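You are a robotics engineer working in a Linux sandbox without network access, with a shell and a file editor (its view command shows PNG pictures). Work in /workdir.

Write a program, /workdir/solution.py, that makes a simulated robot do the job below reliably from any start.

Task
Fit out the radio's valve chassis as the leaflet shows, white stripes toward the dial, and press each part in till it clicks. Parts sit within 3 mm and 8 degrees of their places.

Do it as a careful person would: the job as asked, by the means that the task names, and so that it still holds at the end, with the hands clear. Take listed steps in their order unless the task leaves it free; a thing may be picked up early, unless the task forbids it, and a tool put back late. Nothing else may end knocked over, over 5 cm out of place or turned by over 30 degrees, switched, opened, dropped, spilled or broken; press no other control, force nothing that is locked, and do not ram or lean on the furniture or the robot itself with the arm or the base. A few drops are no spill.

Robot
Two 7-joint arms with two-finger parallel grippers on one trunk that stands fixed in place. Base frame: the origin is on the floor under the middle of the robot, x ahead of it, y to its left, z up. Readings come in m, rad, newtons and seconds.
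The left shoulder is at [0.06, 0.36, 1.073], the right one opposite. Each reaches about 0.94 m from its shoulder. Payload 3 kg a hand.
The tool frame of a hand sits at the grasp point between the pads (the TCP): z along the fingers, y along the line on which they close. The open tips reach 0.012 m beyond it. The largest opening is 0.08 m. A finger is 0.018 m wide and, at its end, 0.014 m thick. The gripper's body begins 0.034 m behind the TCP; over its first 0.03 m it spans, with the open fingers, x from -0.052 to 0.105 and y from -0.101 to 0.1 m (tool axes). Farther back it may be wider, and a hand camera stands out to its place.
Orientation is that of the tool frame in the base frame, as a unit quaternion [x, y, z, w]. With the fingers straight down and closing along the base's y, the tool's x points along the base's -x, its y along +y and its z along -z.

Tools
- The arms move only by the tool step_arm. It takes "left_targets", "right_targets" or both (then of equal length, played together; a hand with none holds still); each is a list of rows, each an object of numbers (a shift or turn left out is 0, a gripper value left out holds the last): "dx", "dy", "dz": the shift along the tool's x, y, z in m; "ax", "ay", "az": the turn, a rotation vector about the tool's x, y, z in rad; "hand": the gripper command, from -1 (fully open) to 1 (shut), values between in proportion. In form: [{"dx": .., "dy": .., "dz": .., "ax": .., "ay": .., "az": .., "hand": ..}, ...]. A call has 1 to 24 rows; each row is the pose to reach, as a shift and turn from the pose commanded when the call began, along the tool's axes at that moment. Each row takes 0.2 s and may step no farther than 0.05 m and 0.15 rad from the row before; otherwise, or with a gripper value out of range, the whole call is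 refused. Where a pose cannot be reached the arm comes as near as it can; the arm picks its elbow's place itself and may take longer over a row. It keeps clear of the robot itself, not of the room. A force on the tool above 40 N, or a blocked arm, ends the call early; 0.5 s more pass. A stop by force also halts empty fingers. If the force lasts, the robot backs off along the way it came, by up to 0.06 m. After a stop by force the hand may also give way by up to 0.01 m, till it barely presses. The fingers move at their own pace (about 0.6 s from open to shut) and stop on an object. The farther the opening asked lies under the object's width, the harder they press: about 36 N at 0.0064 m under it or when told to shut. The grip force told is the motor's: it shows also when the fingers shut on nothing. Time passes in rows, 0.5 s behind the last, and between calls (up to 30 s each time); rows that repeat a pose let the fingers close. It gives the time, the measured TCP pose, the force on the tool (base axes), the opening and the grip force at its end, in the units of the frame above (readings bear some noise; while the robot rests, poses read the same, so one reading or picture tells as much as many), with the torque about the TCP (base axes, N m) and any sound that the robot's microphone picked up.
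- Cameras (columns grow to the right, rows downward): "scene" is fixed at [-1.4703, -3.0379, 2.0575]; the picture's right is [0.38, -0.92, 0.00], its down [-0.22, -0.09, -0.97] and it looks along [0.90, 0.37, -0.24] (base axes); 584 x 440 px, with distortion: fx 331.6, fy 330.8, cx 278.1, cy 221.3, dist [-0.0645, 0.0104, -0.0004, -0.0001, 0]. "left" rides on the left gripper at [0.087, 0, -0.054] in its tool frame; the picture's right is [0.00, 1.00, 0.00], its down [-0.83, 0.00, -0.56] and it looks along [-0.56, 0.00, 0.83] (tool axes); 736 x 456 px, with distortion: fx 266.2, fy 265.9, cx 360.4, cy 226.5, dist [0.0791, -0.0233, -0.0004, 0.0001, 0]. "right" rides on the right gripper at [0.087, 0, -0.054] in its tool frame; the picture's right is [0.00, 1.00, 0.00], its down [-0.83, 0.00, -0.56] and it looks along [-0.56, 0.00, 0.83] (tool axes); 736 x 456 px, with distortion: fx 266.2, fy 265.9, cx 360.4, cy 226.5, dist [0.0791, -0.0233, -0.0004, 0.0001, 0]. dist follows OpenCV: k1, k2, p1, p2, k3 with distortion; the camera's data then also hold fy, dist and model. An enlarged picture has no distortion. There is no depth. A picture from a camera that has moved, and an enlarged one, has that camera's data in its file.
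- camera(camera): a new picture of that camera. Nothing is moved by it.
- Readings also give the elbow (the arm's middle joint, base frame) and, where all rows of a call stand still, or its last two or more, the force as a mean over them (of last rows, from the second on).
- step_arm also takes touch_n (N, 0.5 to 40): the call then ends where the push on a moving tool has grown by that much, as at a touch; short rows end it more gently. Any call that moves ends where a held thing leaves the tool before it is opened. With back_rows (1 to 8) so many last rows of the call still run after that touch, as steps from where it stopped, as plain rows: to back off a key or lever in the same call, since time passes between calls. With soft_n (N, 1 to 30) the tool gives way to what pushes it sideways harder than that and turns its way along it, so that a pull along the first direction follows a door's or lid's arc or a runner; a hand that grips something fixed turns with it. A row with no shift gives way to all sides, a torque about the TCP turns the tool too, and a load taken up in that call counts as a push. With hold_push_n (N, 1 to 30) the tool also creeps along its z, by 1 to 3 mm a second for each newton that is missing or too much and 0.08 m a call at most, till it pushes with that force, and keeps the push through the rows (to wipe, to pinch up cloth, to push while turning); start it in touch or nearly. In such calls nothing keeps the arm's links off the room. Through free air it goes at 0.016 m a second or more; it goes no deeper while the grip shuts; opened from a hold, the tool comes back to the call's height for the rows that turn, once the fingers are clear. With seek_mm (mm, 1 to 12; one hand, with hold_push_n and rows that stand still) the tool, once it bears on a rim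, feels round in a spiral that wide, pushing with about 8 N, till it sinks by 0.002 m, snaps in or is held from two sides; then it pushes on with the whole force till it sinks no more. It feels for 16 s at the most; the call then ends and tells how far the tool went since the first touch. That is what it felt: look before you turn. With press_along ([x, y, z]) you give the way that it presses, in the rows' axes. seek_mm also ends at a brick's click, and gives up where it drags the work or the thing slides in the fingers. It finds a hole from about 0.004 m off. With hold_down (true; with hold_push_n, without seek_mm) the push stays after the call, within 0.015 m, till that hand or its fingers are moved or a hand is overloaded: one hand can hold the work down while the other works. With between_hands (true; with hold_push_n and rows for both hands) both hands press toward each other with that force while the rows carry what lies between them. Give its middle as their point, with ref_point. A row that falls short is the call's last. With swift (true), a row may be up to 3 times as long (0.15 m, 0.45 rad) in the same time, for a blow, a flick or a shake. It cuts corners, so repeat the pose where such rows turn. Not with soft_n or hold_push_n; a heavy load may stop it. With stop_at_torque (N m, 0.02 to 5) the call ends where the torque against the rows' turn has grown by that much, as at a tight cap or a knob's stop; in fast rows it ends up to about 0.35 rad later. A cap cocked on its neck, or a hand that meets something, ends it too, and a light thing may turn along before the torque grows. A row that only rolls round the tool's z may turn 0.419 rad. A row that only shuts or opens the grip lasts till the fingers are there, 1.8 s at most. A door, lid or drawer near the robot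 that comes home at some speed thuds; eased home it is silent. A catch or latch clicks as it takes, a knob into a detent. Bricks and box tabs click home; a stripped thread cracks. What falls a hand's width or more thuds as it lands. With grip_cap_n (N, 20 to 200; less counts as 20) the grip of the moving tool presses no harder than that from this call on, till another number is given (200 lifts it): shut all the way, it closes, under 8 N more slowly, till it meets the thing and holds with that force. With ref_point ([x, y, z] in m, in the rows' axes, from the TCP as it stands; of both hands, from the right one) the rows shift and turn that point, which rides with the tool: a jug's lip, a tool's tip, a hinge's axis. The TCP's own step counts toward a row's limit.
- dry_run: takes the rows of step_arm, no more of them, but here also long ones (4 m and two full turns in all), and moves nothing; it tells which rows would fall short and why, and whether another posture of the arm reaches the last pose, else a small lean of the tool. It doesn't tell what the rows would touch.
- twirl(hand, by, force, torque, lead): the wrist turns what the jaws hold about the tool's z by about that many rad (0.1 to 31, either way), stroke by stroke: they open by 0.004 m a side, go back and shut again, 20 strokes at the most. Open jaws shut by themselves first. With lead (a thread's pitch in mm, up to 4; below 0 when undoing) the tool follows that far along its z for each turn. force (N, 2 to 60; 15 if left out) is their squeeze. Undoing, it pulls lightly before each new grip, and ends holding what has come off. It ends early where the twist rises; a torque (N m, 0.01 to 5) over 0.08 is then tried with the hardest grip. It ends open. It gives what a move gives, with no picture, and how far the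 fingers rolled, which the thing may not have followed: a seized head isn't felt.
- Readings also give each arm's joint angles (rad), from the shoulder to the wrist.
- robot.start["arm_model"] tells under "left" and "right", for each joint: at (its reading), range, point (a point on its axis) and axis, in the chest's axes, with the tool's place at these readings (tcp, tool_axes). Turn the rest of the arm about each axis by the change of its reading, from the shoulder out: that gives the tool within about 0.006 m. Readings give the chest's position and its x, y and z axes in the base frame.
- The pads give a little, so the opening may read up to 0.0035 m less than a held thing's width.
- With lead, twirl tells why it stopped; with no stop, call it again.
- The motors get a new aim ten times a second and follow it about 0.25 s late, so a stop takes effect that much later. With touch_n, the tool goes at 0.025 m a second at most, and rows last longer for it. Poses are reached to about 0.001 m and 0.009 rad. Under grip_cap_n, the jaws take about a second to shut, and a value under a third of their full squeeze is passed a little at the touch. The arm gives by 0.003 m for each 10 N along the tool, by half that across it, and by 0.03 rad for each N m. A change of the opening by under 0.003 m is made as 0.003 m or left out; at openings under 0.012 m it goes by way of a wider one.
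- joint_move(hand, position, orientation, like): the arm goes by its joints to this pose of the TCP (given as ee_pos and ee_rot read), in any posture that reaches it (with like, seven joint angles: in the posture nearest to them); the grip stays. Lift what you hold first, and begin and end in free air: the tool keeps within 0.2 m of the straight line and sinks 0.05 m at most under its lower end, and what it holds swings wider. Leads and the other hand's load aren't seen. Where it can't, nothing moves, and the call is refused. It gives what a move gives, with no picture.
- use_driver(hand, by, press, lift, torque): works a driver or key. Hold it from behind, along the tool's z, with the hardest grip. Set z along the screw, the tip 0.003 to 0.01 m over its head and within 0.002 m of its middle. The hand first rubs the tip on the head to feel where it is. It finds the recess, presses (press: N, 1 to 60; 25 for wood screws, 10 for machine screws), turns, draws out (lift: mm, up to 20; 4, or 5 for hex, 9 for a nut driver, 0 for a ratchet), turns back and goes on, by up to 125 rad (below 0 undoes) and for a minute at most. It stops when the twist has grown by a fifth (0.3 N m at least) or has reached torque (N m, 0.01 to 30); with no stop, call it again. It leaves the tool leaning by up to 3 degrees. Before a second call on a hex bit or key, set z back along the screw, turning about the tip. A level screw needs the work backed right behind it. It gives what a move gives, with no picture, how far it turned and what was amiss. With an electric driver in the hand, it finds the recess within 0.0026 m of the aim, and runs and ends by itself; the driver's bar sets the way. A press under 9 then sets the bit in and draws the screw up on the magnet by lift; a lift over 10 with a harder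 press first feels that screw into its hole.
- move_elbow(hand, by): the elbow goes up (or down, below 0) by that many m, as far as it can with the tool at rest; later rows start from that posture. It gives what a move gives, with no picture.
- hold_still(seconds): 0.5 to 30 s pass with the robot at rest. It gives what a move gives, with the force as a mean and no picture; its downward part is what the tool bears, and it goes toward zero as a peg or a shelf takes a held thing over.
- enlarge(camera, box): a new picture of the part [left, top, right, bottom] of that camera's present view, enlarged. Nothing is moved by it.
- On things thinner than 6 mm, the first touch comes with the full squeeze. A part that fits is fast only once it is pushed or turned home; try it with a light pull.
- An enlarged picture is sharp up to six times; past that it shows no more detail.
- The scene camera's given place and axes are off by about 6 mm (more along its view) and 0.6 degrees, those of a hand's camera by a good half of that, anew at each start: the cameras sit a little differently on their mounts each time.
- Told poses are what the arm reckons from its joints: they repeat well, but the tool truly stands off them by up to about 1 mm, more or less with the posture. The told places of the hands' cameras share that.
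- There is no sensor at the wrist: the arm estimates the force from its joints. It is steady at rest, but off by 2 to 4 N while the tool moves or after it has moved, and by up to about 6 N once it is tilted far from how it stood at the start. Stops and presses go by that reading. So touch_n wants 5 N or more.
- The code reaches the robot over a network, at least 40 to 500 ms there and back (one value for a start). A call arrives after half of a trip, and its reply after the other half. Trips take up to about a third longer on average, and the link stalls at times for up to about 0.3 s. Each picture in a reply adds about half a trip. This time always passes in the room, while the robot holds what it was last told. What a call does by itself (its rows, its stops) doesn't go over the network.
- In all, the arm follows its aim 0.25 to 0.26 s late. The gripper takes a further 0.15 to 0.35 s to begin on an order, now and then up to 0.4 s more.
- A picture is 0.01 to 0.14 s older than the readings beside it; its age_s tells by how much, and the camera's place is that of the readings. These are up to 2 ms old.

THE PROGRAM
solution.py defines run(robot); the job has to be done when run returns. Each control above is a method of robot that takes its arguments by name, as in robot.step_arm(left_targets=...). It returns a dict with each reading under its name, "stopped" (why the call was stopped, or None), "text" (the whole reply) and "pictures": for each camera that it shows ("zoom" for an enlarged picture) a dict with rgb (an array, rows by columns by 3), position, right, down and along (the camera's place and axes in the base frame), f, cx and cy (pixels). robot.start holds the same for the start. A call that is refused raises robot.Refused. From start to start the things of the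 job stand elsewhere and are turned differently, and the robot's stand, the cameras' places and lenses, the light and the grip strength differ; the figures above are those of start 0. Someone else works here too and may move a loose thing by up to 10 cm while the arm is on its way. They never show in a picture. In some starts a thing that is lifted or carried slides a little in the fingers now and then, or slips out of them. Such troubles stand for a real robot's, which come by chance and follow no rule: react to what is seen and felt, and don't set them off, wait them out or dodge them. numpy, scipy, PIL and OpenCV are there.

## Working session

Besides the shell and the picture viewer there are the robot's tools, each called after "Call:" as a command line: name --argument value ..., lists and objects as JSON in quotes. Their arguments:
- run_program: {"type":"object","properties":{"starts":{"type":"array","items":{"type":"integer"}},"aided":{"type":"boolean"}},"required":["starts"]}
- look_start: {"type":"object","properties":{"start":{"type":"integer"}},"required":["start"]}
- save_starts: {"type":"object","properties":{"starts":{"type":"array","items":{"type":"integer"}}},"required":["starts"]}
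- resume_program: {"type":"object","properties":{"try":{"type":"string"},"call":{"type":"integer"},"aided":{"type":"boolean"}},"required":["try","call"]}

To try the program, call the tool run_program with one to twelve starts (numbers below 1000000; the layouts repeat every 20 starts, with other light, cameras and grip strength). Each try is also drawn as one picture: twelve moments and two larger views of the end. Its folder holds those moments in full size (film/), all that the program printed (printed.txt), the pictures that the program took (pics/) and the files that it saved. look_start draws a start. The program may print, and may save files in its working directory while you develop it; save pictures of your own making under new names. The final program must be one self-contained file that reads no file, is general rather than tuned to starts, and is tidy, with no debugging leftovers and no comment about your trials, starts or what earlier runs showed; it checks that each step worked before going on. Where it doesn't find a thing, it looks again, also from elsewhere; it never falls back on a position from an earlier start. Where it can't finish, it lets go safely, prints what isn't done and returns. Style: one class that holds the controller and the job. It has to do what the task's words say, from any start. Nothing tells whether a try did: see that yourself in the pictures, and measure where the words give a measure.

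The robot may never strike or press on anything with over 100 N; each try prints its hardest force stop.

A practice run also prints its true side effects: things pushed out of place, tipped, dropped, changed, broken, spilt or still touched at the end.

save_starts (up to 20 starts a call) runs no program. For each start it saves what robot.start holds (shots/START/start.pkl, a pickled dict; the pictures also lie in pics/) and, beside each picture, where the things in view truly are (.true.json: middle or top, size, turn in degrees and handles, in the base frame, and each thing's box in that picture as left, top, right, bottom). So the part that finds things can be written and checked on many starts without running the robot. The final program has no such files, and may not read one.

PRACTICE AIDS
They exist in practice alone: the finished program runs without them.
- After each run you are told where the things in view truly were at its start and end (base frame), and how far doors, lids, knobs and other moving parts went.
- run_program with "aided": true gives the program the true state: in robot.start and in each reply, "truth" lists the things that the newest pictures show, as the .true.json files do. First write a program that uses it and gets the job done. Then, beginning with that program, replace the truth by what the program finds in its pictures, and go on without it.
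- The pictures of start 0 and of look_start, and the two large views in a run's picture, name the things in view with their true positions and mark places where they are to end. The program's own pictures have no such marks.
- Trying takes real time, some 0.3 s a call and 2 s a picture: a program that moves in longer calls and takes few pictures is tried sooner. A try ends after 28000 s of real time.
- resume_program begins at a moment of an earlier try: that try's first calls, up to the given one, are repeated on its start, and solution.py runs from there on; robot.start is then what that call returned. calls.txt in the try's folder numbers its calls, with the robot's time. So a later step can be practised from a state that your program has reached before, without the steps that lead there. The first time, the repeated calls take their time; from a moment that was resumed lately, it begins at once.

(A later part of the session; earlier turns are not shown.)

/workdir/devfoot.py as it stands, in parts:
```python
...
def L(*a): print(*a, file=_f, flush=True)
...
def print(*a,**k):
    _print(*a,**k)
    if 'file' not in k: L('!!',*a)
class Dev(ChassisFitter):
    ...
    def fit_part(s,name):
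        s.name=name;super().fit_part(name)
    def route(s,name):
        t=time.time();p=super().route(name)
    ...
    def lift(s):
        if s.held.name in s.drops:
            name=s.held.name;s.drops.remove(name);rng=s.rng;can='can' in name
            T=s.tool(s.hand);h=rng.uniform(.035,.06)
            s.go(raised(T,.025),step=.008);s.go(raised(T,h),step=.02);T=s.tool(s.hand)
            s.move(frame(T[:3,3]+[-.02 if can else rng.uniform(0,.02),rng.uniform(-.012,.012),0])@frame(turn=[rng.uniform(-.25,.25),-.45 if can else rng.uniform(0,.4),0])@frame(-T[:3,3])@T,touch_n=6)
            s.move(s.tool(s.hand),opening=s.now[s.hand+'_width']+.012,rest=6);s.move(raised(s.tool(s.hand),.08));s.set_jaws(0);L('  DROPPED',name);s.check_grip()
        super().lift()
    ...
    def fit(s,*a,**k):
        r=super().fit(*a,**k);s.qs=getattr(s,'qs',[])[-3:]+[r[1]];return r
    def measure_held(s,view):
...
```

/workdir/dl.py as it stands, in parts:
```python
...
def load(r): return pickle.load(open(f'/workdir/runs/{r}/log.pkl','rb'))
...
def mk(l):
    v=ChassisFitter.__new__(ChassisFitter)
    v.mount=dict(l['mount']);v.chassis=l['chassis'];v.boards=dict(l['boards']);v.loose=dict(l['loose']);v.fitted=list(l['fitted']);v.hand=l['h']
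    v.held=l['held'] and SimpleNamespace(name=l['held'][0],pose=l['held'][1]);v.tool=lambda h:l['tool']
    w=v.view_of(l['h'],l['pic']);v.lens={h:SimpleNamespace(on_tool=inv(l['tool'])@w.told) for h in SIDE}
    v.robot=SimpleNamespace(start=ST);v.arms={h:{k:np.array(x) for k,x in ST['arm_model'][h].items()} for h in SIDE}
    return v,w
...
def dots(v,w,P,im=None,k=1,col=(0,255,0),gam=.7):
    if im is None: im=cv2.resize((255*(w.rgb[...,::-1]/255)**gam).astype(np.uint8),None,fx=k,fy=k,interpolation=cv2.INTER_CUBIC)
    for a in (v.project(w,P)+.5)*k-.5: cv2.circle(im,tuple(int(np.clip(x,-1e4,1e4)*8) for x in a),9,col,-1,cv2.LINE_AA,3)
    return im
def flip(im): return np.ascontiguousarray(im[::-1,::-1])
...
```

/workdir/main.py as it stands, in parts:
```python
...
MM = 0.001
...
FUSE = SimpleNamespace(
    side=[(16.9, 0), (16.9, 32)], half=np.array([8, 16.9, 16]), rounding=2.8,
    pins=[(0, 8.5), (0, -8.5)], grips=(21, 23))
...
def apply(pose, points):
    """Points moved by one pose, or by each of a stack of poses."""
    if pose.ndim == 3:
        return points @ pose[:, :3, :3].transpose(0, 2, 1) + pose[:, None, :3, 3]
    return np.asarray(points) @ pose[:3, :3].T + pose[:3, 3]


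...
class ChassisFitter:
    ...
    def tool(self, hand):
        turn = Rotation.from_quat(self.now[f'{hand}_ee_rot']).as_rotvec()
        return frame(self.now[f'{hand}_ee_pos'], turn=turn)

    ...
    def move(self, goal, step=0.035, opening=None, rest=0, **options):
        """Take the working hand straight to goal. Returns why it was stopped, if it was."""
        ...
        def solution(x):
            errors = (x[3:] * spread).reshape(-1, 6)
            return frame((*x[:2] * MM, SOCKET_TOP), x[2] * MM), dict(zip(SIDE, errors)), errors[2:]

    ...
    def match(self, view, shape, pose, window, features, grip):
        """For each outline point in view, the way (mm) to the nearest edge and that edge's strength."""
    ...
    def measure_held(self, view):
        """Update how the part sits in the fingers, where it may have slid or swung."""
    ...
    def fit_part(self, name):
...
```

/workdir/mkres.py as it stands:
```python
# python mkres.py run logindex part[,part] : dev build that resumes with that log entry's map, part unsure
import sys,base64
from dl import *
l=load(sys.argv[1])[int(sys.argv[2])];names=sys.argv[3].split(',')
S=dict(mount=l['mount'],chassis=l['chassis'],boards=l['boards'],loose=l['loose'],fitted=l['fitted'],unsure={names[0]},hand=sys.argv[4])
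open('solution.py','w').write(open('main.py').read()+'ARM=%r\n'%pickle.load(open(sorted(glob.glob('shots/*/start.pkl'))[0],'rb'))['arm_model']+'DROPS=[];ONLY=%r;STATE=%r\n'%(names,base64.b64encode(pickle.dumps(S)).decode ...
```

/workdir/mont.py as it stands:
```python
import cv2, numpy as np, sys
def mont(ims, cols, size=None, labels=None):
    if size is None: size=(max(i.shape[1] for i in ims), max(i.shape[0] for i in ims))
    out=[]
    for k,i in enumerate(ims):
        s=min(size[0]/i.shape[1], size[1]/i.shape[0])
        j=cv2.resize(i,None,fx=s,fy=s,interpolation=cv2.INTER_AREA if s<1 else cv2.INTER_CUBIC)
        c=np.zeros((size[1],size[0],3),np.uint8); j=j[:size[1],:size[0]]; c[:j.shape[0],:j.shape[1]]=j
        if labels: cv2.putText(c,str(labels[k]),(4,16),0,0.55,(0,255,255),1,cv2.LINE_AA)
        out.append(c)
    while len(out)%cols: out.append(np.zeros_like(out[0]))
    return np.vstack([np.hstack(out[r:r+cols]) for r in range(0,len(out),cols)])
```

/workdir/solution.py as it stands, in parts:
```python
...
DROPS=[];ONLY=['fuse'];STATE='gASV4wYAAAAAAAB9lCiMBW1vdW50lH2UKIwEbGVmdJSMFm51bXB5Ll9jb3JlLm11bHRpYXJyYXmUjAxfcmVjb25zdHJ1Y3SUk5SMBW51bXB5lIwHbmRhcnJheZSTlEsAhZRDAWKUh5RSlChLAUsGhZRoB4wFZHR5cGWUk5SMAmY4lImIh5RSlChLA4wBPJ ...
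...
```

```bash
cd /workdir && cut -c1-320 runs/022_start4/dev.txt
```

```text
  chassis [-0.6 -0.1 -0.   0. ]
board coils [736.6 -203.7 752.0 y-6.0] # 1
  SEARCH fuse True [621.2 130.8 748.3 y179.9] axis [-10.   0.   0.] err[16.2  0.8  0.3] yaw-0 tilt90 # 7 cpu 20
fuse left pocket h21 y0 t40 m4 cpu 1 t 1087.7
   REFUSED joint_move it found no way there; nothing moved [0.6595892118058994, -0.12983400497460573, 1.08] [ 1.2  1.1 -0.6  1.5 -0.3  0.2  1.3] [1.51, 0.288, -0.923, 1.969, 2.314, -0.398, 1.367]
   REFUSED joint_move it found no way there; nothing moved [0.6305446059029497, 0.0002329975126971473, 1.08025] [ 1.3  0.7 -0.8  1.8  1.  -0.1  1.3] [1.97, 1.033, -1.477, 2.1, 2.084, 0.258, 1.162]
  held#10 [ 0.1  1.3 -0.3  0.1 -0.   0. ] q0.45 err[ 0.   0.6 -0.8] yaw0 tilt0 w 0.0333
  spot#10 pocket [-2.6 -1.   0. ] q0.83 
  held#11 [-0.  -0.6  0.4 -0.   0.   0.3] q0.46 err[ 0.1 -0.  -0.7] yaw0 tilt1 w 0.0333
  spot#11 pocket [ 0.6 -0.2  0. ] q0.82 
  push 6 gap -0.1 [0.6, -0.7, 1.0]
  spot#12  [ 0.2 -0.3  0.1] q0.80 err[-0.9  0.1 -0. ] yaw0 tilt0
  chassis [-0.2  0.2  0.   0. ]
board coils [736.6 -203.7 752.0 y-6.0] # 14
  SEARCH fuse True [669.7 -132.5 772.7 y-0.8] axis [ 0. -0. 10.] err[-0.3 -0.5  0.7] yaw-1 tilt0 # 20 cpu 20
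fuse left seat h23 y0 t20 m17 cpu 0 t 1183.0
  spot#21  [-1.   0.5  0.8] q0.86 err[-1.3  0.   0.7] yaw-0 tilt0
  spot#22  [-1.4 -0.5  0.1] q0.74 err[-2.6 -0.4  0.7] yaw0 tilt0
  held#23 [ 0.3  1.3 -0.2  0.1 -0.  -0.6] q0.56 err[-1.5 -0.1  0.2] yaw-1 tilt0 w 0.0339
  chassis [-0.   0.1  0.1  0. ]
  push 6 gap 10.1 [0.9, 0.2, -0.2]
  push 22 gap 4.5 [-1.0, -0.3, 1.0]
   > heard: snap t 1229.2
  push 28 gap 0.4 [-4.2, 2.6, 2.2]
  spot#24  [-0.1 -0.1 -0.1] q0.87 err[-1.2  0.3  0.1] yaw-0 tilt0
!! Not fitted: back can, grey, red, gold
```

```bash
cd /workdir && cat > t14.py <<'E'
from dl import *
ims=[];L=load('022_start4')
for i in (10,23):
    l=L[i];v,w=mk(l);v.held.gripped=v.held.pose;v.measure_held(w);T=l['tool']@v.held.pose;g=inv(v.held.pose)[2,3]/MM
    P,N,S,st,iv=v.match(w,FUSE,T,.4,7,g);good=st*(abs(S)<.6)>.5
    print(len(P),iv.sum(),good.sum(),g)
    im=dots(v,w,apply(T,P[good]*MM),gam=1);im=dots(v,w,apply(T,P[~good]*MM),im,col=(0,0,255));ims.append(flip(im))
cv2.imwrite('v/a.png',mont(ims,2))
E
python t14.py
```

```text
64 64 64 21.105308986856926
62 62 61 22.22587169872283
```

View /workdir/v/a.png

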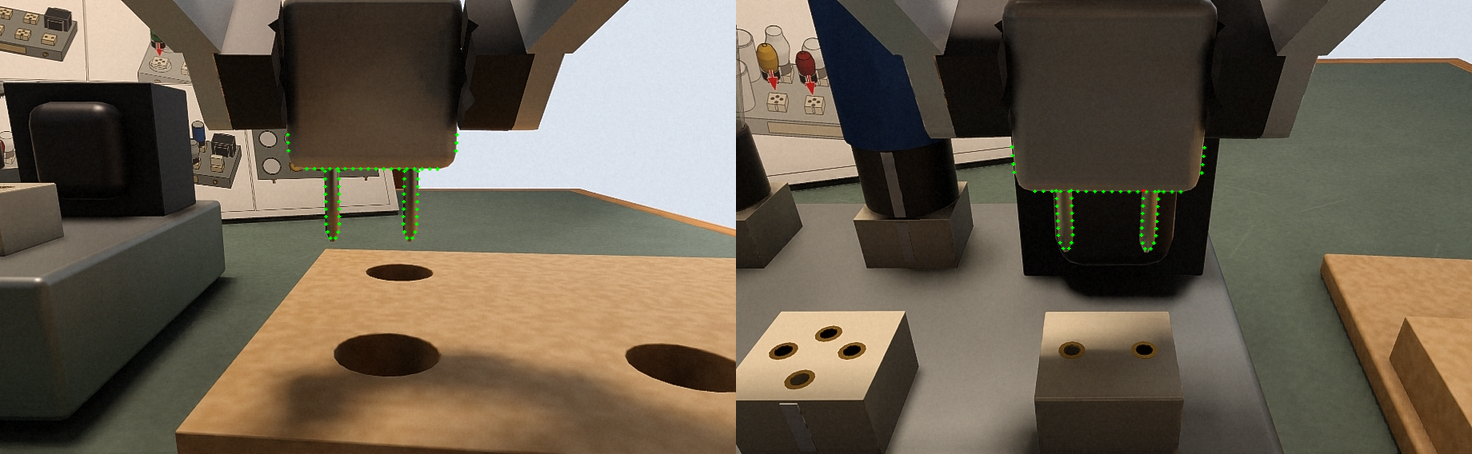

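```bash
cd /workdir && python - <<'E'
s=open('devfoot.py').read()
s=s.replace("[-3:]+[r[1]]","[-9:]+[r[1]]")
s=s.replace("[-.02 if can else","[rng.uniform(-.04,-.015) if can else").replace("s.move(s.tool(s.hand),opening=s.now[s.hand+'_width']+.012,rest=6)","s.move(s.tool(s.hand),opening=.08 if can else s.now[s.hand+'_width']+.012,rest=6)").replace("-.45 if can else rng.uniform(0,.4)","rng.uniform(-.5,.3) if can else rng.uniform(-.1,.3)")
s=s.replace("        s.name=name;super().fit_part(name)","        s.name=name\n        if not PARTS or name in PARTS: super().fit_part(name)")
open('devfoot.py','w').write(s)
s=open('mkres.py').read().replace("'DROPS=[];","'PARTS=None;DROPS=[];");open('mkres.py','w').write(s)
E
cat > mkdev.sh <<'E'
cd /workdir; (cat main.py; echo "DROPS=${1:-[]};PARTS=${2:-None};STATE=None"; cat devfoot.py) > solution.py; python -m py_compile solution.py
E
sh mkdev.sh "[['back can'],['front can']]" "['orange','green','back can','front can']"
```

```text
(no output)
```

Call:
run_program --starts '[8,9,10,12]' --aided true

```text
start 8: the program ran to its end; ended at 654 s after 321 calls; force stops 0; side effects: none; picture: runs/023_start8/film.png
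truly, at the start (base frame, m): valve chassis middle [0.763, 0.122, 0.79], turned -93.0 degrees; gold radio valve middle [0.645, 0.385, 0.805], turned -110.0 degrees; red radio valve middle [0.634, 0.517, 0.8], turned -65.0 degrees; grey radio valve middle [0.639, 0.451, 0.808], turned -75.0 degrees; tall clear radio valve middle [0.706, 0.523, 0.818], turned -55.0 degrees; round clear radio valve middle [0.712, 0.457, 0.806], turned -100.0 degrees; green coil middle [0.671, -0.284, 0.797], turned -64.0 degrees; orange coil middle [0.668, -0.152, 0.797], turned -109.0 degrees; blue capacitor middle [0.741, -0.151, 0.806], turned -74.0 degrees; white fuse plug middle [0.67, -0.218, 0.78], turned -89.0 degrees; screening can middle [0.816, -0.175, 0.798], turned -89.0 degrees; screening can middle [0.817, -0.255, 0.798], turned -89.0 degrees; coil board middle [0.743, -0.217, 0.756], turned -89.0 degrees; valve board middle [0.712, 0.457, 0.756], turned -85.0 degrees
truly, at the end (base frame, m): valve chassis middle [0.763, 0.122, 0.79], turned -93.0 degrees; gold radio valve middle [0.645, 0.385, 0.805], turned -110.0 degrees; red radio valve middle [0.634, 0.517, 0.8], turned -65.0 degrees; grey radio valve middle [0.639, 0.451, 0.808], turned -75.0 degrees; tall clear radio valve middle [0.706, 0.523, 0.818], turned -55.0 degrees; round clear radio valve middle [0.712, 0.457, 0.806], turned -100.0 degrees; orange coil middle [0.818, 0.255, 0.829], turned -93.0 degrees; blue capacitor middle [0.741, -0.151, 0.806], turned -74.0 degrees; white fuse plug middle [0.67, -0.218, 0.78], turned -89.0 degrees; screening can middle [0.818, 0.255, 0.831], turned -89.0 degrees; screening can middle [0.734, 0.259, 0.831], turned 33.0 degrees; valve board middle [0.712, 0.457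, 0.756], turned -85.0 degrees; coil board middle [0.743, -0.217, 0.756], turned -89.0 degrees
truly, parts that move: book mailer front wall turns from 90 (shut) to 0 (open) degrees: 0 at the start, 0 to 0 on the way, 0 at the end
back can: it slipped out of the fingers
front can: it slipped out of the fingers
Not fitted: blue, round, tall, fuse, grey, red, gold

start 9: the program ran to its end; ended at 1166 s after 769 calls; force stops 0; side effects: none; picture: runs/023_start9/film.png
truly, at the start (base frame, m): valve chassis middle [0.79, 0.11, 0.79], turned -94.0 degrees; gold radio valve middle [0.635, 0.384, 0.805], turned -114.0 degrees; red radio valve middle [0.633, 0.516, 0.8], turned -69.0 degrees; grey radio valve middle [0.634, 0.45, 0.808], turned -79.0 degrees; tall clear radio valve middle [0.706, 0.517, 0.818], turned -59.0 degrees; round clear radio valve middle [0.707, 0.451, 0.806], turned -104.0 degrees; green coil middle [0.675, -0.266, 0.797], turned -65.0 degrees; orange coil middle [0.675, -0.134, 0.797], turned -110.0 degrees; blue capacitor middle [0.748, -0.134, 0.806], turned -75.0 degrees; white fuse plug middle [0.675, -0.2, 0.78], turned -90.0 degrees; screening can middle [0.822, -0.16, 0.798], turned -90.0 degrees; screening can middle [0.822, -0.24, 0.798], turned -90.0 degrees; coil board middle [0.748, -0.2, 0.756], turned -90.0 degrees; valve board middle [0.707, 0.451, 0.756], turned -89.0 degrees
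truly, at the end (base frame, m): valve chassis middle [0.79, 0.11, 0.79], turned -94.0 degrees; gold radio valve middle [0.635, 0.384, 0.805], turned -114.0 degrees; red radio valve middle [0.633, 0.516, 0.8], turned -69.0 degrees; grey radio valve middle [0.634, 0.45, 0.808], turned -79.0 degrees; tall clear radio valve middle [0.706, 0.517, 0.818], turned -59.0 degrees; round clear radio valve middle [0.707, 0.451, 0.806], turned -104.0 degrees; green coil middle [0.763, 0.249, 0.829], turned -93.0 degrees; orange coil middle [0.847, 0.243, 0.829], turned -94.0 degrees; blue capacitor middle [0.748, -0.134, 0.806], turned -75.0 degrees; white fuse plug middle [0.675, -0.2, 0.78], turned -90.0 degrees; screening can middle [0.847, 0.243, 0.831], turned -94.0 degrees; screening can middle [0.875, -0.234, 0.776], turned -85.0 degrees; valve board middle [0.707, 0.451, 0.756], turned -89.0 degrees; coil board middle [0.748, -0.2, 0.756], turned -90.0 degrees
back can: it slipped out of the fingers
front can: it slipped out of the fingers
front can: the hand did not get there (out of reach)
front can: the hand did not get there (out of reach)
front can: the hand did not get there (out of reach)
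front can: the hand did not get there (out of reach)
front can: the hand did not get there (out of reach)
front can: the hand did not get there (out of reach)
front can: the hand did not get there (out of reach)
front can: the hand did not get there (out of reach)
front can: the hand did not get there (out of reach)
front can: the hand did not get there (out of reach)
front can: the hand did not get there (out of reach)
front can: the hand did not get there (out of reach)
front can: the hand did not get there (out of reach)
front can: the hand did not get there (out of reach)
front can: the hand did not get there (out of reach)
front can: the hand did not get there (out of reach)
front can: the hand did not get there (out of reach)
front can: the hand did not get there (out of reach)
front can: the hand did not get there (out of reach)
Not fitted: front can, blue, round, tall, fuse, grey, red, gold

start 10: the program ran to its end; ended at 1141 s after 344 calls; force stops 0; side effects: none; picture: runs/023_start10/film.png
truly, at the start (base frame, m): valve chassis middle [0.791, 0.121, 0.79], turned -92.0 degrees; gold radio valve middle [0.631, 0.372, 0.805], turned -110.0 degrees; red radio valve middle [0.619, 0.503, 0.8], turned -65.0 degrees; grey radio valve middle [0.625, 0.437, 0.808], turned -75.0 degrees; tall clear radio valve middle [0.692, 0.51, 0.818], turned -55.0 degrees; round clear radio valve middle [0.698, 0.444, 0.806], turned -100.0 degrees; green coil middle [0.667, -0.273, 0.797], turned -67.0 degrees; orange coil middle [0.673, -0.141, 0.797], turned -112.0 degrees; blue capacitor middle [0.746, -0.144, 0.806], turned -77.0 degrees; white fuse plug middle [0.67, -0.207, 0.78], turned -92.0 degrees; screening can middle [0.819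, -0.173, 0.798], turned -92.0 degrees; screening can middle [0.815, -0.253, 0.798], turned -92.0 degrees; coil board middle [0.743, -0.21, 0.756], turned -92.0 degrees; valve board middle [0.698, 0.444, 0.756], turned -85.0 degrees
truly, at the end (base frame, m): valve chassis middle [0.791, 0.121, 0.79], turned -92.0 degrees; gold radio valve middle [0.631, 0.372, 0.805], turned -110.0 degrees; red radio valve middle [0.619, 0.503, 0.8], turned -65.0 degrees; grey radio valve middle [0.625, 0.437, 0.808], turned -75.0 degrees; tall clear radio valve middle [0.692, 0.51, 0.818], turned -55.0 degrees; round clear radio valve middle [0.698, 0.444, 0.806], turned -100.0 degrees; green coil middle [0.759, 0.258, 0.829], turned -92.0 degrees; orange coil middle [0.843, 0.255, 0.829], turned -92.0 degrees; blue capacitor middle [0.745, -0.144, 0.806], turned -78.0 degrees; white fuse plug middle [0.67, -0.207, 0.78], turned -92.0 degrees; screening can middle [0.842, -0.151, 0.778], turned -101.0 degrees; screening can middle [0.918, -0.139, 0.767], turned 169.0 degrees; valve board middle [0.698, 0.444, 0.756], turned -85.0 degrees; coil board middle [0.743, -0.21, 0.756], turned -92.0 degrees
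back can: it slipped out of the fingers
back can: no hand can get at it
front can: it slipped out of the fingers
front can: no hand can get at it
back can: the hand did not get there (out of reach)
back can: it is not found
front can: no hand can get at it
Not fitted: back can, front can, blue, round, tall, fuse, grey, red, gold

start 12: the program ran to its end; ended at 558 s after 243 calls; force stops 0; side effects: none; picture: runs/023_start12/film.png
truly, at the start (base frame, m): valve chassis middle [0.788, 0.129, 0.79], turned -84.0 degrees; gold radio valve middle [0.714, 0.374, 0.805], turned -115.0 degrees; red radio valve middle [0.714, 0.506, 0.8], turned -70.0 degrees; grey radio valve middle [0.714, 0.44, 0.808], turned -80.0 degrees; tall clear radio valve middle [0.787, 0.506, 0.818], turned -60.0 degrees; round clear radio valve middle [0.787, 0.44, 0.806], turned -105.0 degrees; green coil middle [0.689, -0.283, 0.797], turned -64.0 degrees; orange coil middle [0.686, -0.151, 0.797], turned -109.0 degrees; blue capacitor middle [0.759, -0.15, 0.806], turned -74.0 degrees; white fuse plug middle [0.688, -0.217, 0.78], turned -89.0 degrees; screening can middle [0.834, -0.174, 0.798], turned -89.0 degrees; screening can middle [0.835, -0.254, 0.798], turned -89.0 degrees; coil board middle [0.761, -0.216, 0.756], turned -89.0 degrees
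truly, at the end (base frame, m): valve chassis middle [0.788, 0.129, 0.79], turned -84.0 degrees; gold radio valve middle [0.714, 0.374, 0.805], turned -115.0 degrees; red radio valve middle [0.714, 0.506, 0.8], turned -70.0 degrees; grey radio valve middle [0.714, 0.44, 0.808], turned -80.0 degrees; tall clear radio valve middle [0.787, 0.506, 0.818], turned -60.0 degrees; round clear radio valve middle [0.787, 0.44, 0.806], turned -105.0 degrees; orange coil middle [0.822, 0.269, 0.829], turned -84.0 degrees; blue capacitor middle [0.759, -0.15, 0.806], turned -74.0 degrees; white fuse plug middle [0.688, -0.217, 0.78], turned -89.0 degrees; screening can middle [0.903, -0.071, 0.766], turned -92.0 degrees; screening can middle [0.739, 0.261, 0.831], turned -84.0 degrees; valve board middle [0.787, 0.44, 0.756], turned -90.0 degrees; coil board middle [0.761, -0.216, 0.756], turned -89.0 degrees
back can: it slipped out of the fingers
back can: no hand can get at it
front can: it slipped out of the fingers
back can: no hand can get at it
Not fitted: back can, blue, round, tall, fuse, grey, red, gold
```

```bash
cd /workdir && for d in runs/023_*; do echo == $d; awk '/^back can/{p=1} p' $d/dev.txt | grep -v 'spot#\|chassis\|^board\|snap\|held#.*q0.[6-9]\|push 22' | cut -c1-150; done
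```

```text
== runs/023_start10
back can right pocket h69 y-50 t20 m16 cpu 1 t 145.4
  DROPPED back can
!! back can: it slipped out of the fingers
  SEARCH back can True [802.6 -145.5 777.6 y-8.5] axis [ 9.9 -1.5 -0. ] err[-7.4  1.  -0.5] yaw-1 tilt91 # 36 cpu 237
back can None cpu 2 t 329.4
!! back can: no hand can get at it
front can right pocket h69 y0 t20 m16 cpu 1 t 329.4
  DROPPED front can
!! front can: it slipped out of the fingers
  SEARCH front can True [928.1 -94.4 765.9 y-100.9] axis [-1.9 -9.8  0. ] err[ 3.4 10.2 -1. ] yaw0 tilt90 # 58 cpu 372
front can None cpu 1 t 576.2
!! front can: no hand can get at it
  SEARCH back can True [797.4 -142.1 776.6 y-11.2] axis [ 9.8 -1.9  0.1] err[-8.3  1.7 -1.2] yaw-0 tilt90 # 66 cpu 79
back can right bed h46 y-160 t90 m1 cpu 2 t 637.6
   REFUSED joint_move it found no way there; nothing moved [0.8808707260246935, -0.16277708059396034, 1.02] [-0.1  1.3  0.6  0.9 -0.2  0.9 -2.7] [-0.1
   REFUSED joint_move it found no way there; nothing moved [0.8808707260246935, -0.16277708059396034, 1.02] [-0.1  1.3  0.6  0.9 -0.2  0.9 -2.7] [0.06
!! back can: the hand did not get there (out of reach)
  SEARCH back can False [797.4 -142.1 776.6 y-11.2] axis [ 9.8 -1.9  0.1] err[-8.3  1.7 -1.2] yaw-0 tilt90 # 113 cpu 623
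!! back can: it is not found
  SEARCH front can True [928.2 -94.5 766.3 y-101.0] axis [-1.9 -9.8 -0.1] err[ 3.5 10.2 -0.9] yaw0 tilt90 # 121 cpu 76
front can None cpu 1 t 1136.1
!! front can: no hand can get at it
!! Not fitted: back can, front can, blue, round, tall, fuse, grey, red, gold
== runs/023_start12
back can right pocket h73 y-50 t25 m15 cpu 1 t 213.6
  DROPPED back can
!! back can: it slipped out of the fingers
  SEARCH back can True [857.4 -69.2 767.0 y-1.5] axis [10.  -0.3  0. ] err[-14.1   1.    1.1] yaw1 tilt90 # 31 cpu 86
back can None cpu 1 t 315.8
!! back can: no hand can get at it
front can right pocket h69 y0 t20 m16 cpu 1 t 315.8
  DROPPED front can
!! front can: it slipped out of the fingers
  SEARCH front can True [830.8 -252.5 752.4 y2.0] axis [ 0.  0. 10.] err[0.8 0.5 0.4] yaw0 tilt0 # 41 cpu 24
front can right pocket h69 y0 t20 m16 cpu 2 t 386.6
  push 6 gap 0.0 [0.2, 0.6, -0.5]
front can left seat h73 y0 t30 m18 cpu 1 t 436.0
  push 6 gap 1.3 [-1.5, 1.3, 1.1]
  SEARCH back can True [857.8 -69.5 766.3 y-1.4] axis [10.  -0.3  0. ] err[-13.7   0.7   0.4] yaw1 tilt90 # 58 cpu 104
back can None cpu 1 t 552.0
!! back can: no hand can get at it
!! Not fitted: back can, blue, round, tall, fuse, grey, red, gold
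== runs/023_start8
back can right pocket h69 y-50 t20 m16 cpu 1 t 194.8
  DROPPED back can
!! back can: it slipped out of the fingers
  SEARCH back can True [806.6 -154.6 752.0 y2.0] axis [ 0.  0. 10.] err[-0.4  0.4  0. ] yaw-3 tilt0 # 32 cpu 20
back can right pocket h73 y-30 t20 m16 cpu 2 t 259.8
  push 6 gap -0.0 [0.8, -0.9, 2.3]
back can left seat h69 y0 t10 m17 cpu 1 t 300.3
  push 6 gap 1.1 [0.8, 0.2, 1.9]
front can right pocket h69 y0 t20 m16 cpu 1 t 350.8
  DROPPED front can
!! front can: it slipped out of the fingers
  SEARCH front can True [1003.4 -345.3 767.0 y141.7] axis [-7.8  6.2 -0.1] err[ 7.4 -5.3 -0.2] yaw180 tilt90 # 57 cpu 237
front can right pocket h78 y-20 t40 m-2 cpu 0 t 518.4
   > the right forearm leant on something, up to 7 N t 531.8
   > the right forearm leant on something, up to 13 N t 533.2
   > the right forearm leant on something, up to 18 N t 534.2
   > the right forearm leant on something, up to 21 N t 535.3
   > the right forearm leant on something, up to 30 N t 537.4
   REFUSED joint_move it found no way there; nothing moved [0.6648273952493644, -0.13882581714607733, 1.08] [ 1.2  0.9 -0.9  1.8 -0.   0.8  1.8] [0.22
  push 6 gap -0.2 [-0.5, -1.7, 2.2]
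  SEARCH front can True [667.6 -151.4 771.8 y-50.0] axis [ 0. -0. 10.] err[ 0.6 -0.4 -0.2] yaw-126 tilt0 # 69 cpu 18
front can left seat h73 y0 t30 m18 cpu 0 t 602.9
  push 6 gap 1.3 [-0.5, 0.9, 0.8]
!! Not fitted: blue, round, tall, fuse, grey, red, gold
== runs/023_start9
back can right pocket h69 y-50 t20 m16 cpu 1 t 146.3
  DROPPED back can
!! back can: it slipped out of the fingers
  SEARCH back can True [820.1 -166.6 751.7 y0.0] axis [ 0.  0. 10.] err[ 0.1 -0.6 -0.3] yaw0 tilt0 # 29 cpu 22
back can right pocket h78 y-40 t5 m12 cpu 1 t 206.7
  push 6 gap 0.4 [1.5, 0.3, 1.8]
back can left seat h69 y0 t10 m17 cpu 1 t 247.5
  push 6 gap 1.0 [0.1, 1.0, 2.8]
front can right pocket h69 y0 t20 m16 cpu 1 t 293.0
  DROPPED front can
!! front can: it slipped out of the fingers
  SEARCH front can True [830.8 -235.4 786.8 y2.2] axis [ 9.7  0.4 -2.4] err[-4.   0.1  0.9] yaw-3 tilt104 # 48 cpu 85
front can right bed h46 y160 t120 m-3 cpu 2 t 382.6
   REFUSED joint_move it found no way there; nothing moved [0.9169865315657149, -0.22087129546705103, 1.02] [ 0.2  1.2  0.   0.9 -0.5  0.8 -2.8] [-0.2
   REFUSED joint_move it found no way there; nothing moved [0.8874887763047624, -0.2362594128892092, 1.02505] [ 0.1  1.1  0.1  1.  -0.5  0.9 -2.4] [0.
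   REFUSED joint_move it found no way there; nothing moved [0.9169865315657149, -0.22087129546705103, 1.02] [ 0.2  1.2  0.   0.9 -0.5  0.8 -2.8] [0.23
!! front can: the hand did not get there (out of reach)
  SEARCH front can True [830.1 -235.6 787.2 y2.3] axis [ 9.7  0.4 -2.4] err[-4.6  0.   1.2] yaw-3 tilt104 # 56 cpu 18
front can right bed h46 y160 t120 m-3 cpu 1 t 424.4
   REFUSED joint_move it found no way there; nothing moved [0.9163373697381482, -0.22100382568473836, 1.02] [ 0.2  1.2  0.   0.9 -0.5  0.8 -2.8] [-0.2
   REFUSED joint_move it found no way there; nothing moved [0.8869978081151235, -0.23648652140394866, 1.0250333333333335] [ 0.1  1.1  0.1  1.  -0.5  0
   REFUSED joint_move it found no way there; nothing moved [0.9163373697381482, -0.22100382568473836, 1.02] [ 0.2  1.2  0.   0.9 -0.5  0.8 -2.8] [0.24
!! front can: the hand did not get there (out of reach)
  SEARCH front can True [830.1 -235.5 787.6 y2.3] axis [ 9.7  0.4 -2.4] err[-4.6  0.1  1.6] yaw-3 tilt104 # 64 cpu 17
front can right bed h46 y160 t120 m-3 cpu 3 t 467.7
   REFUSED joint_move it found no way there; nothing moved [0.9163443305458978, -0.2209310973807918, 1.02] [ 0.2  1.2  0.   0.9 -0.5  0.8 -2.8] [-0.28
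   REFUSED joint_move it found no way there; nothing moved [0.8868536087882481, -0.23644258115065986, 1.0251000000000001] [ 0.1  1.1  0.1  1.  -0.5  0
   REFUSED joint_move it found no way there; nothing moved [0.9163443305458978, -0.2209310973807918, 1.02] [ 0.2  1.2  0.   0.9 -0.5  0.8 -2.8] [0.241
!! front can: the hand did not get there (out of reach)
  SEARCH front can True [830.5 -235.4 786.9 y2.3] axis [ 9.7  0.4 -2.4] err[-4.3  0.2  0.9] yaw-3 tilt104 # 72 cpu 20
front can right bed h46 y160 t120 m-3 cpu 3 t 511.9
   REFUSED joint_move it found no way there; nothing moved [0.9166954369580145, -0.22079574599092625, 1.02] [ 0.2  1.2  0.   0.9 -0.5  0.8 -2.8] [-0.2
   REFUSED joint_move it found no way there; nothing moved [0.8871461974650121, -0.23632978832577187, 1.0250666666666666] [ 0.1  1.1  0.1  1.  -0.5  0
   REFUSED joint_move it found no way there; nothing moved [0.9166954369580145, -0.22079574599092625, 1.02] [ 0.2  1.2  0.   0.9 -0.5  0.8 -2.8] [0.24
!! front can: the hand did not get there (out of reach)
  SEARCH front can True [830.3 -235.4 786.7 y2.3] axis [ 9.7  0.4 -2.4] err[-4.5  0.2  0.8] yaw-3 tilt104 # 80 cpu 20
front can right bed h46 y160 t120 m-3 cpu 2 t 556.4
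   REFUSED joint_move it found no way there; nothing moved [0.9165014330259204, -0.2208488075562975, 1.02] [ 0.2  1.2  0.   0.9 -0.5  0.8 -2.8] [-0.29
   REFUSED joint_move it found no way there; nothing moved [0.8871178608549336, -0.23629067296358125, 1.025] [ 0.1  1.1  0.1  1.  -0.5  0.9 -2.4] [0.2
   REFUSED joint_move it found no way there; nothing moved [0.9165014330259204, -0.2208488075562975, 1.02] [ 0.2  1.2  0.   0.9 -0.5  0.8 -2.8] [0.239
!! front can: the hand did not get there (out of reach)
  SEARCH front can True [830.5 -235.4 786.6 y2.3] axis [ 9.7  0.4 -2.4] err[-4.3  0.2  0.7] yaw-3 tilt104 # 88 cpu 17
front can right bed h46 y160 t120 m-3 cpu 3 t 599.0
   REFUSED joint_move it found no way there; nothing moved [0.9166860550054826, -0.22081455019417937, 1.02] [ 0.2  1.2  0.   0.9 -0.5  0.8 -2.8] [-0.2
   REFUSED joint_move it found no way there; nothing moved [0.8872717125045688, -0.23641212516181614, 1.0249833333333334] [ 0.1  1.1  0.1  1.  -0.5  0
   REFUSED joint_move it found no way there; nothing moved [0.9166860550054826, -0.22081455019417937, 1.02] [ 0.2  1.2  0.   0.9 -0.5  0.8 -2.8] [0.24
!! front can: the hand did not get there (out of reach)
  SEARCH front can True [830.4 -235.5 787.2 y2.3] axis [ 9.7  0.4 -2.4] err[-4.3  0.1  1.3] yaw-3 tilt104 # 96 cpu 17
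front can right bed h46 y160 t120 m-3 cpu 1 t 640.6
   REFUSED joint_move it found no way there; nothing moved [0.9166202275728351, -0.22089159172455622, 1.02] [ 0.2  1.2  0.   0.9 -0.5  0.8 -2.8] [-0.2
   REFUSED joint_move it found no way there; nothing moved [0.8872001896440292, -0.23644299310379685, 1.0250666666666666] [ 0.1  1.1  0.1  1.  -0.5  0
   REFUSED joint_move it found no way there; nothing moved [0.9166202275728351, -0.22089159172455622, 1.02] [ 0.2  1.2  0.   0.9 -0.5  0.8 -2.8] [0.23
!! front can: the hand did not get there (out of reach)
  SEARCH front can True [830.4 -235.4 787.1 y2.3] axis [ 9.7  0.4 -2.4] err[-4.3  0.2  1.2] yaw-3 tilt104 # 104 cpu 16
front can right bed h46 y160 t120 m-3 cpu 2 t 680.8
   REFUSED joint_move it found no way there; nothing moved [0.9166170021388403, -0.22078868693996223, 1.02] [ 0.2  1.2  0.   0.9 -0.5  0.8 -2.8] [-0.2
   REFUSED joint_move it found no way there; nothing moved [0.8871141684490336, -0.23632390578330187, 1.0250833333333333] [ 0.1  1.1  0.1  1.  -0.5  0
   REFUSED joint_move it found no way there; nothing moved [0.9166170021388403, -0.22078868693996223, 1.02] [ 0.2  1.2  0.   0.9 -0.5  0.8 -2.8] [0.24
!! front can: the hand did not get there (out of reach)
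  SEARCH front can True [830.4 -235.6 786.9 y2.3] axis [ 9.7  0.4 -2.4] err[-4.4  0.   0.9] yaw-3 tilt104 # 112 cpu 18
front can right bed h46 y160 t120 m-3 cpu 2 t 724.0
   REFUSED joint_move it found no way there; nothing moved [0.9165934696087265, -0.22095422288564762, 1.02] [ 0.2  1.2  0.   0.9 -0.5  0.8 -2.8] [-0.2
   REFUSED joint_move it found no way there; nothing moved [0.8871278913406053, -0.2364451857380397, 1.0250166666666667] [ 0.1  1.1  0.1  1.  -0.5  0.
   REFUSED joint_move it found no way there; nothing moved [0.9165934696087265, -0.22095422288564762, 1.02] [ 0.2  1.2  0.   0.9 -0.5  0.8 -2.8] [0.23
!! front can: the hand did not get there (out of reach)
  SEARCH front can True [830.4 -235.4 787.0 y2.3] axis [ 9.7  0.4 -2.4] err[-4.4  0.2  1.1] yaw-3 tilt104 # 120 cpu 16
front can right bed h46 y160 t120 m-3 cpu 1 t 765.1
   REFUSED joint_move it found no way there; nothing moved [0.9165737938458499, -0.220831912916689, 1.02] [ 0.2  1.2  0.   0.9 -0.5  0.8 -2.8] [-0.288
   REFUSED joint_move it found no way there; nothing moved [0.8871781615382083, -0.23630992743057416, 1.025] [ 0.1  1.1  0.1  1.  -0.5  0.9 -2.4] [0.2
   REFUSED joint_move it found no way there; nothing moved [0.9165737938458499, -0.220831912916689, 1.02] [ 0.2  1.2  0.   0.9 -0.5  0.8 -2.8] [0.237,
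!! front can: the hand did not get there (out of reach)
  SEARCH front can True [830.4 -235.2 786.7 y2.3] axis [ 9.7  0.4 -2.4] err[-4.3  0.4  0.8] yaw-3 tilt104 # 128 cpu 17
front can right bed h46 y160 t120 m-3 cpu 2 t 808.2
   REFUSED joint_move it found no way there; nothing moved [0.9166496766175753, -0.22057078763977928, 1.02] [ 0.2  1.2  0.   0.9 -0.5  0.8 -2.8] [-0.2
   REFUSED joint_move it found no way there; nothing moved [0.8871247305146461, -0.2360923230331494, 1.0249833333333334] [ 0.1  1.1  0.1  1.  -0.5  0.
   REFUSED joint_move it found no way there; nothing moved [0.9166496766175753, -0.22057078763977928, 1.02] [ 0.2  1.2  0.   0.9 -0.5  0.8 -2.8] [0.23
!! front can: the hand did not get there (out of reach)
  SEARCH front can True [830.5 -235.6 786.7 y2.3] axis [ 9.7  0.4 -2.4] err[-4.2  0.   0.8] yaw-3 tilt104 # 136 cpu 18
front can right bed h46 y160 t120 m-3 cpu 2 t 852.9
   REFUSED joint_move it found no way there; nothing moved [0.9166981307994383, -0.22096244148669308, 1.02] [ 0.2  1.2  0.   0.9 -0.5  0.8 -2.8] [-0.2
   REFUSED joint_move it found no way there; nothing moved [0.8871817756661986, -0.23640203457224424, 1.0250166666666667] [ 0.1  1.1  0.1  1.  -0.5  0
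   REFUSED joint_move it found no way there; nothing moved [0.9166981307994383, -0.22096244148669308, 1.02] [ 0.2  1.2  0.   0.9 -0.5  0.8 -2.8] [0.23
!! front can: the hand did not get there (out of reach)
  SEARCH front can True [830.4 -235.6 786.9 y2.3] axis [ 9.7  0.4 -2.4] err[-4.3  0.   1. ] yaw-3 tilt104 # 144 cpu 17
front can right bed h46 y160 t120 m-3 cpu 1 t 896.1
   REFUSED joint_move it found no way there; nothing moved [0.9166530527005197, -0.22097319256045864, 1.02] [ 0.2  1.2  0.   0.9 -0.5  0.8 -2.8] [-0.2
   REFUSED joint_move it found no way there; nothing moved [0.8871275439170997, -0.23657766046704887, 1.0250166666666667] [ 0.1  1.1  0.1  1.  -0.5  0
   REFUSED joint_move it found no way there; nothing moved [0.9166530527005197, -0.22097319256045864, 1.02] [ 0.2  1.2  0.   0.9 -0.5  0.8 -2.8] [0.23
!! front can: the hand did not get there (out of reach)
  SEARCH front can True [830.0 -235.4 787.5 y2.3] axis [ 9.7  0.4 -2.4] err[-4.7  0.2  1.5] yaw-3 tilt104 # 152 cpu 17
front can right bed h46 y160 t120 m-3 cpu 1 t 938.4
   REFUSED joint_move it found no way there; nothing moved [0.9162688922012818, -0.2207655772442401, 1.02] [ 0.2  1.2  0.   0.9 -0.5  0.8 -2.8] [-0.28
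   REFUSED joint_move it found no way there; nothing moved [0.8868074101677349, -0.23632131437020007, 1.025] [ 0.1  1.1  0.1  1.  -0.5  0.9 -2.4] [0.2
   REFUSED joint_move it found no way there; nothing moved [0.9162688922012818, -0.2207655772442401, 1.02] [ 0.2  1.2  0.   0.9 -0.5  0.8 -2.8] [0.236
!! front can: the hand did not get there (out of reach)
  SEARCH front can True [830.3 -235.5 787.2 y2.3] axis [ 9.7  0.4 -2.4] err[-4.5  0.1  1.3] yaw-3 tilt104 # 160 cpu 17
front can right bed h46 y160 t120 m-3 cpu 2 t 981.2
   REFUSED joint_move it found no way there; nothing moved [0.916481892218194, -0.22093574716657088, 1.02] [ 0.2  1.2  0.   0.9 -0.5  0.8 -2.8] [-0.28
   REFUSED joint_move it found no way there; nothing moved [0.8870682435151617, -0.23644645597214242, 1.0249333333333333] [ 0.1  1.1  0.1  1.  -0.5  0
   REFUSED joint_move it found no way there; nothing moved [0.916481892218194, -0.22093574716657088, 1.02] [ 0.2  1.2  0.   0.9 -0.5  0.8 -2.8] [0.241
!! front can: the hand did not get there (out of reach)
  SEARCH front can True [830.4 -235.6 786.9 y2.3] axis [ 9.7  0.4 -2.4] err[-4.3 -0.   1. ] yaw-3 tilt104 # 168 cpu 16
front can right bed h46 y160 t120 m-3 cpu 1 t 1023.4
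   REFUSED joint_move it found no way there; nothing moved [0.9166526229936841, -0.2210141659985539, 1.02] [ 0.2  1.2  0.   0.9 -0.5  0.8 -2.8] [-0.28
   REFUSED joint_move it found no way there; nothing moved [0.88707718582807, -0.23654513833212826, 1.0249666666666668] [ 0.1  1.1  0.1  1.  -0.5  0.9
   REFUSED joint_move it found no way there; nothing moved [0.9166526229936841, -0.2210141659985539, 1.02] [ 0.2  1.2  0.   0.9 -0.5  0.8 -2.8] [0.239
!! front can: the hand did not get there (out of reach)
  SEARCH front can True [830.5 -235.4 786.9 y2.3] axis [ 9.7  0.4 -2.4] err[-4.2  0.2  1. ] yaw-3 tilt104 # 176 cpu 17
front can right bed h46 y160 t120 m-3 cpu 2 t 1065.9
   REFUSED joint_move it found no way there; nothing moved [0.9167197567935388, -0.220786989053191, 1.02] [ 0.2  1.2  0.   0.9 -0.5  0.8 -2.8] [-0.284
   REFUSED joint_move it found no way there; nothing moved [0.8872164639946156, -0.23627249087765917, 1.0250833333333333] [ 0.1  1.1  0.1  1.  -0.5  0
   REFUSED joint_move it found no way there; nothing moved [0.9167197567935388, -0.220786989053191, 1.02] [ 0.2  1.2  0.   0.9 -0.5  0.8 -2.8] [0.243,
!! front can: the hand did not get there (out of reach)
  SEARCH front can True [830.4 -235.5 786.9 y2.3] axis [ 9.7  0.4 -2.4] err[-4.3  0.2  1. ] yaw-3 tilt104 # 184 cpu 16
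front can right bed h46 y160 t120 m-3 cpu 2 t 1106.7
   REFUSED joint_move it found no way there; nothing moved [0.9166453368160445, -0.2208282778777568, 1.02] [ 0.2  1.2  0.   0.9 -0.5  0.8 -2.8] [-0.28
   REFUSED joint_move it found no way there; nothing moved [0.8870877806800371, -0.236356898231464, 1.02505] [ 0.1  1.1  0.1  1.  -0.5  0.9 -2.4] [0.2
   REFUSED joint_move it found no way there; nothing moved [0.9166453368160445, -0.2208282778777568, 1.02] [ 0.2  1.2  0.   0.9 -0.5  0.8 -2.8] [0.237
!! front can: the hand did not get there (out of reach)
  SEARCH front can True [830.2 -235.4 787.2 y2.3] axis [ 9.7  0.4 -2.4] err[-4.6  0.2  1.2] yaw-3 tilt104 # 192 cpu 16
front can right bed h46 y160 t120 m-3 cpu 2 t 1148.2
   REFUSED joint_move it found no way there; nothing moved [0.9163771761424777, -0.22075775500922287, 1.02] [ 0.2  1.2  0.   0.9 -0.5  0.8 -2.8] [-0.2
   REFUSED joint_move it found no way there; nothing moved [0.8869309801187314, -0.23636479584101905, 1.02505] [ 0.1  1.1  0.1  1.  -0.5  0.9 -2.4] [0
   REFUSED joint_move it found no way there; nothing moved [0.9163771761424777, -0.22075775500922287, 1.02] [ 0.2  1.2  0.   0.9 -0.5  0.8 -2.8] [0.24
!! front can: the hand did not get there (out of reach)
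!! Not fitted: front can, blue, round, tall, fuse, grey, red, gold
```

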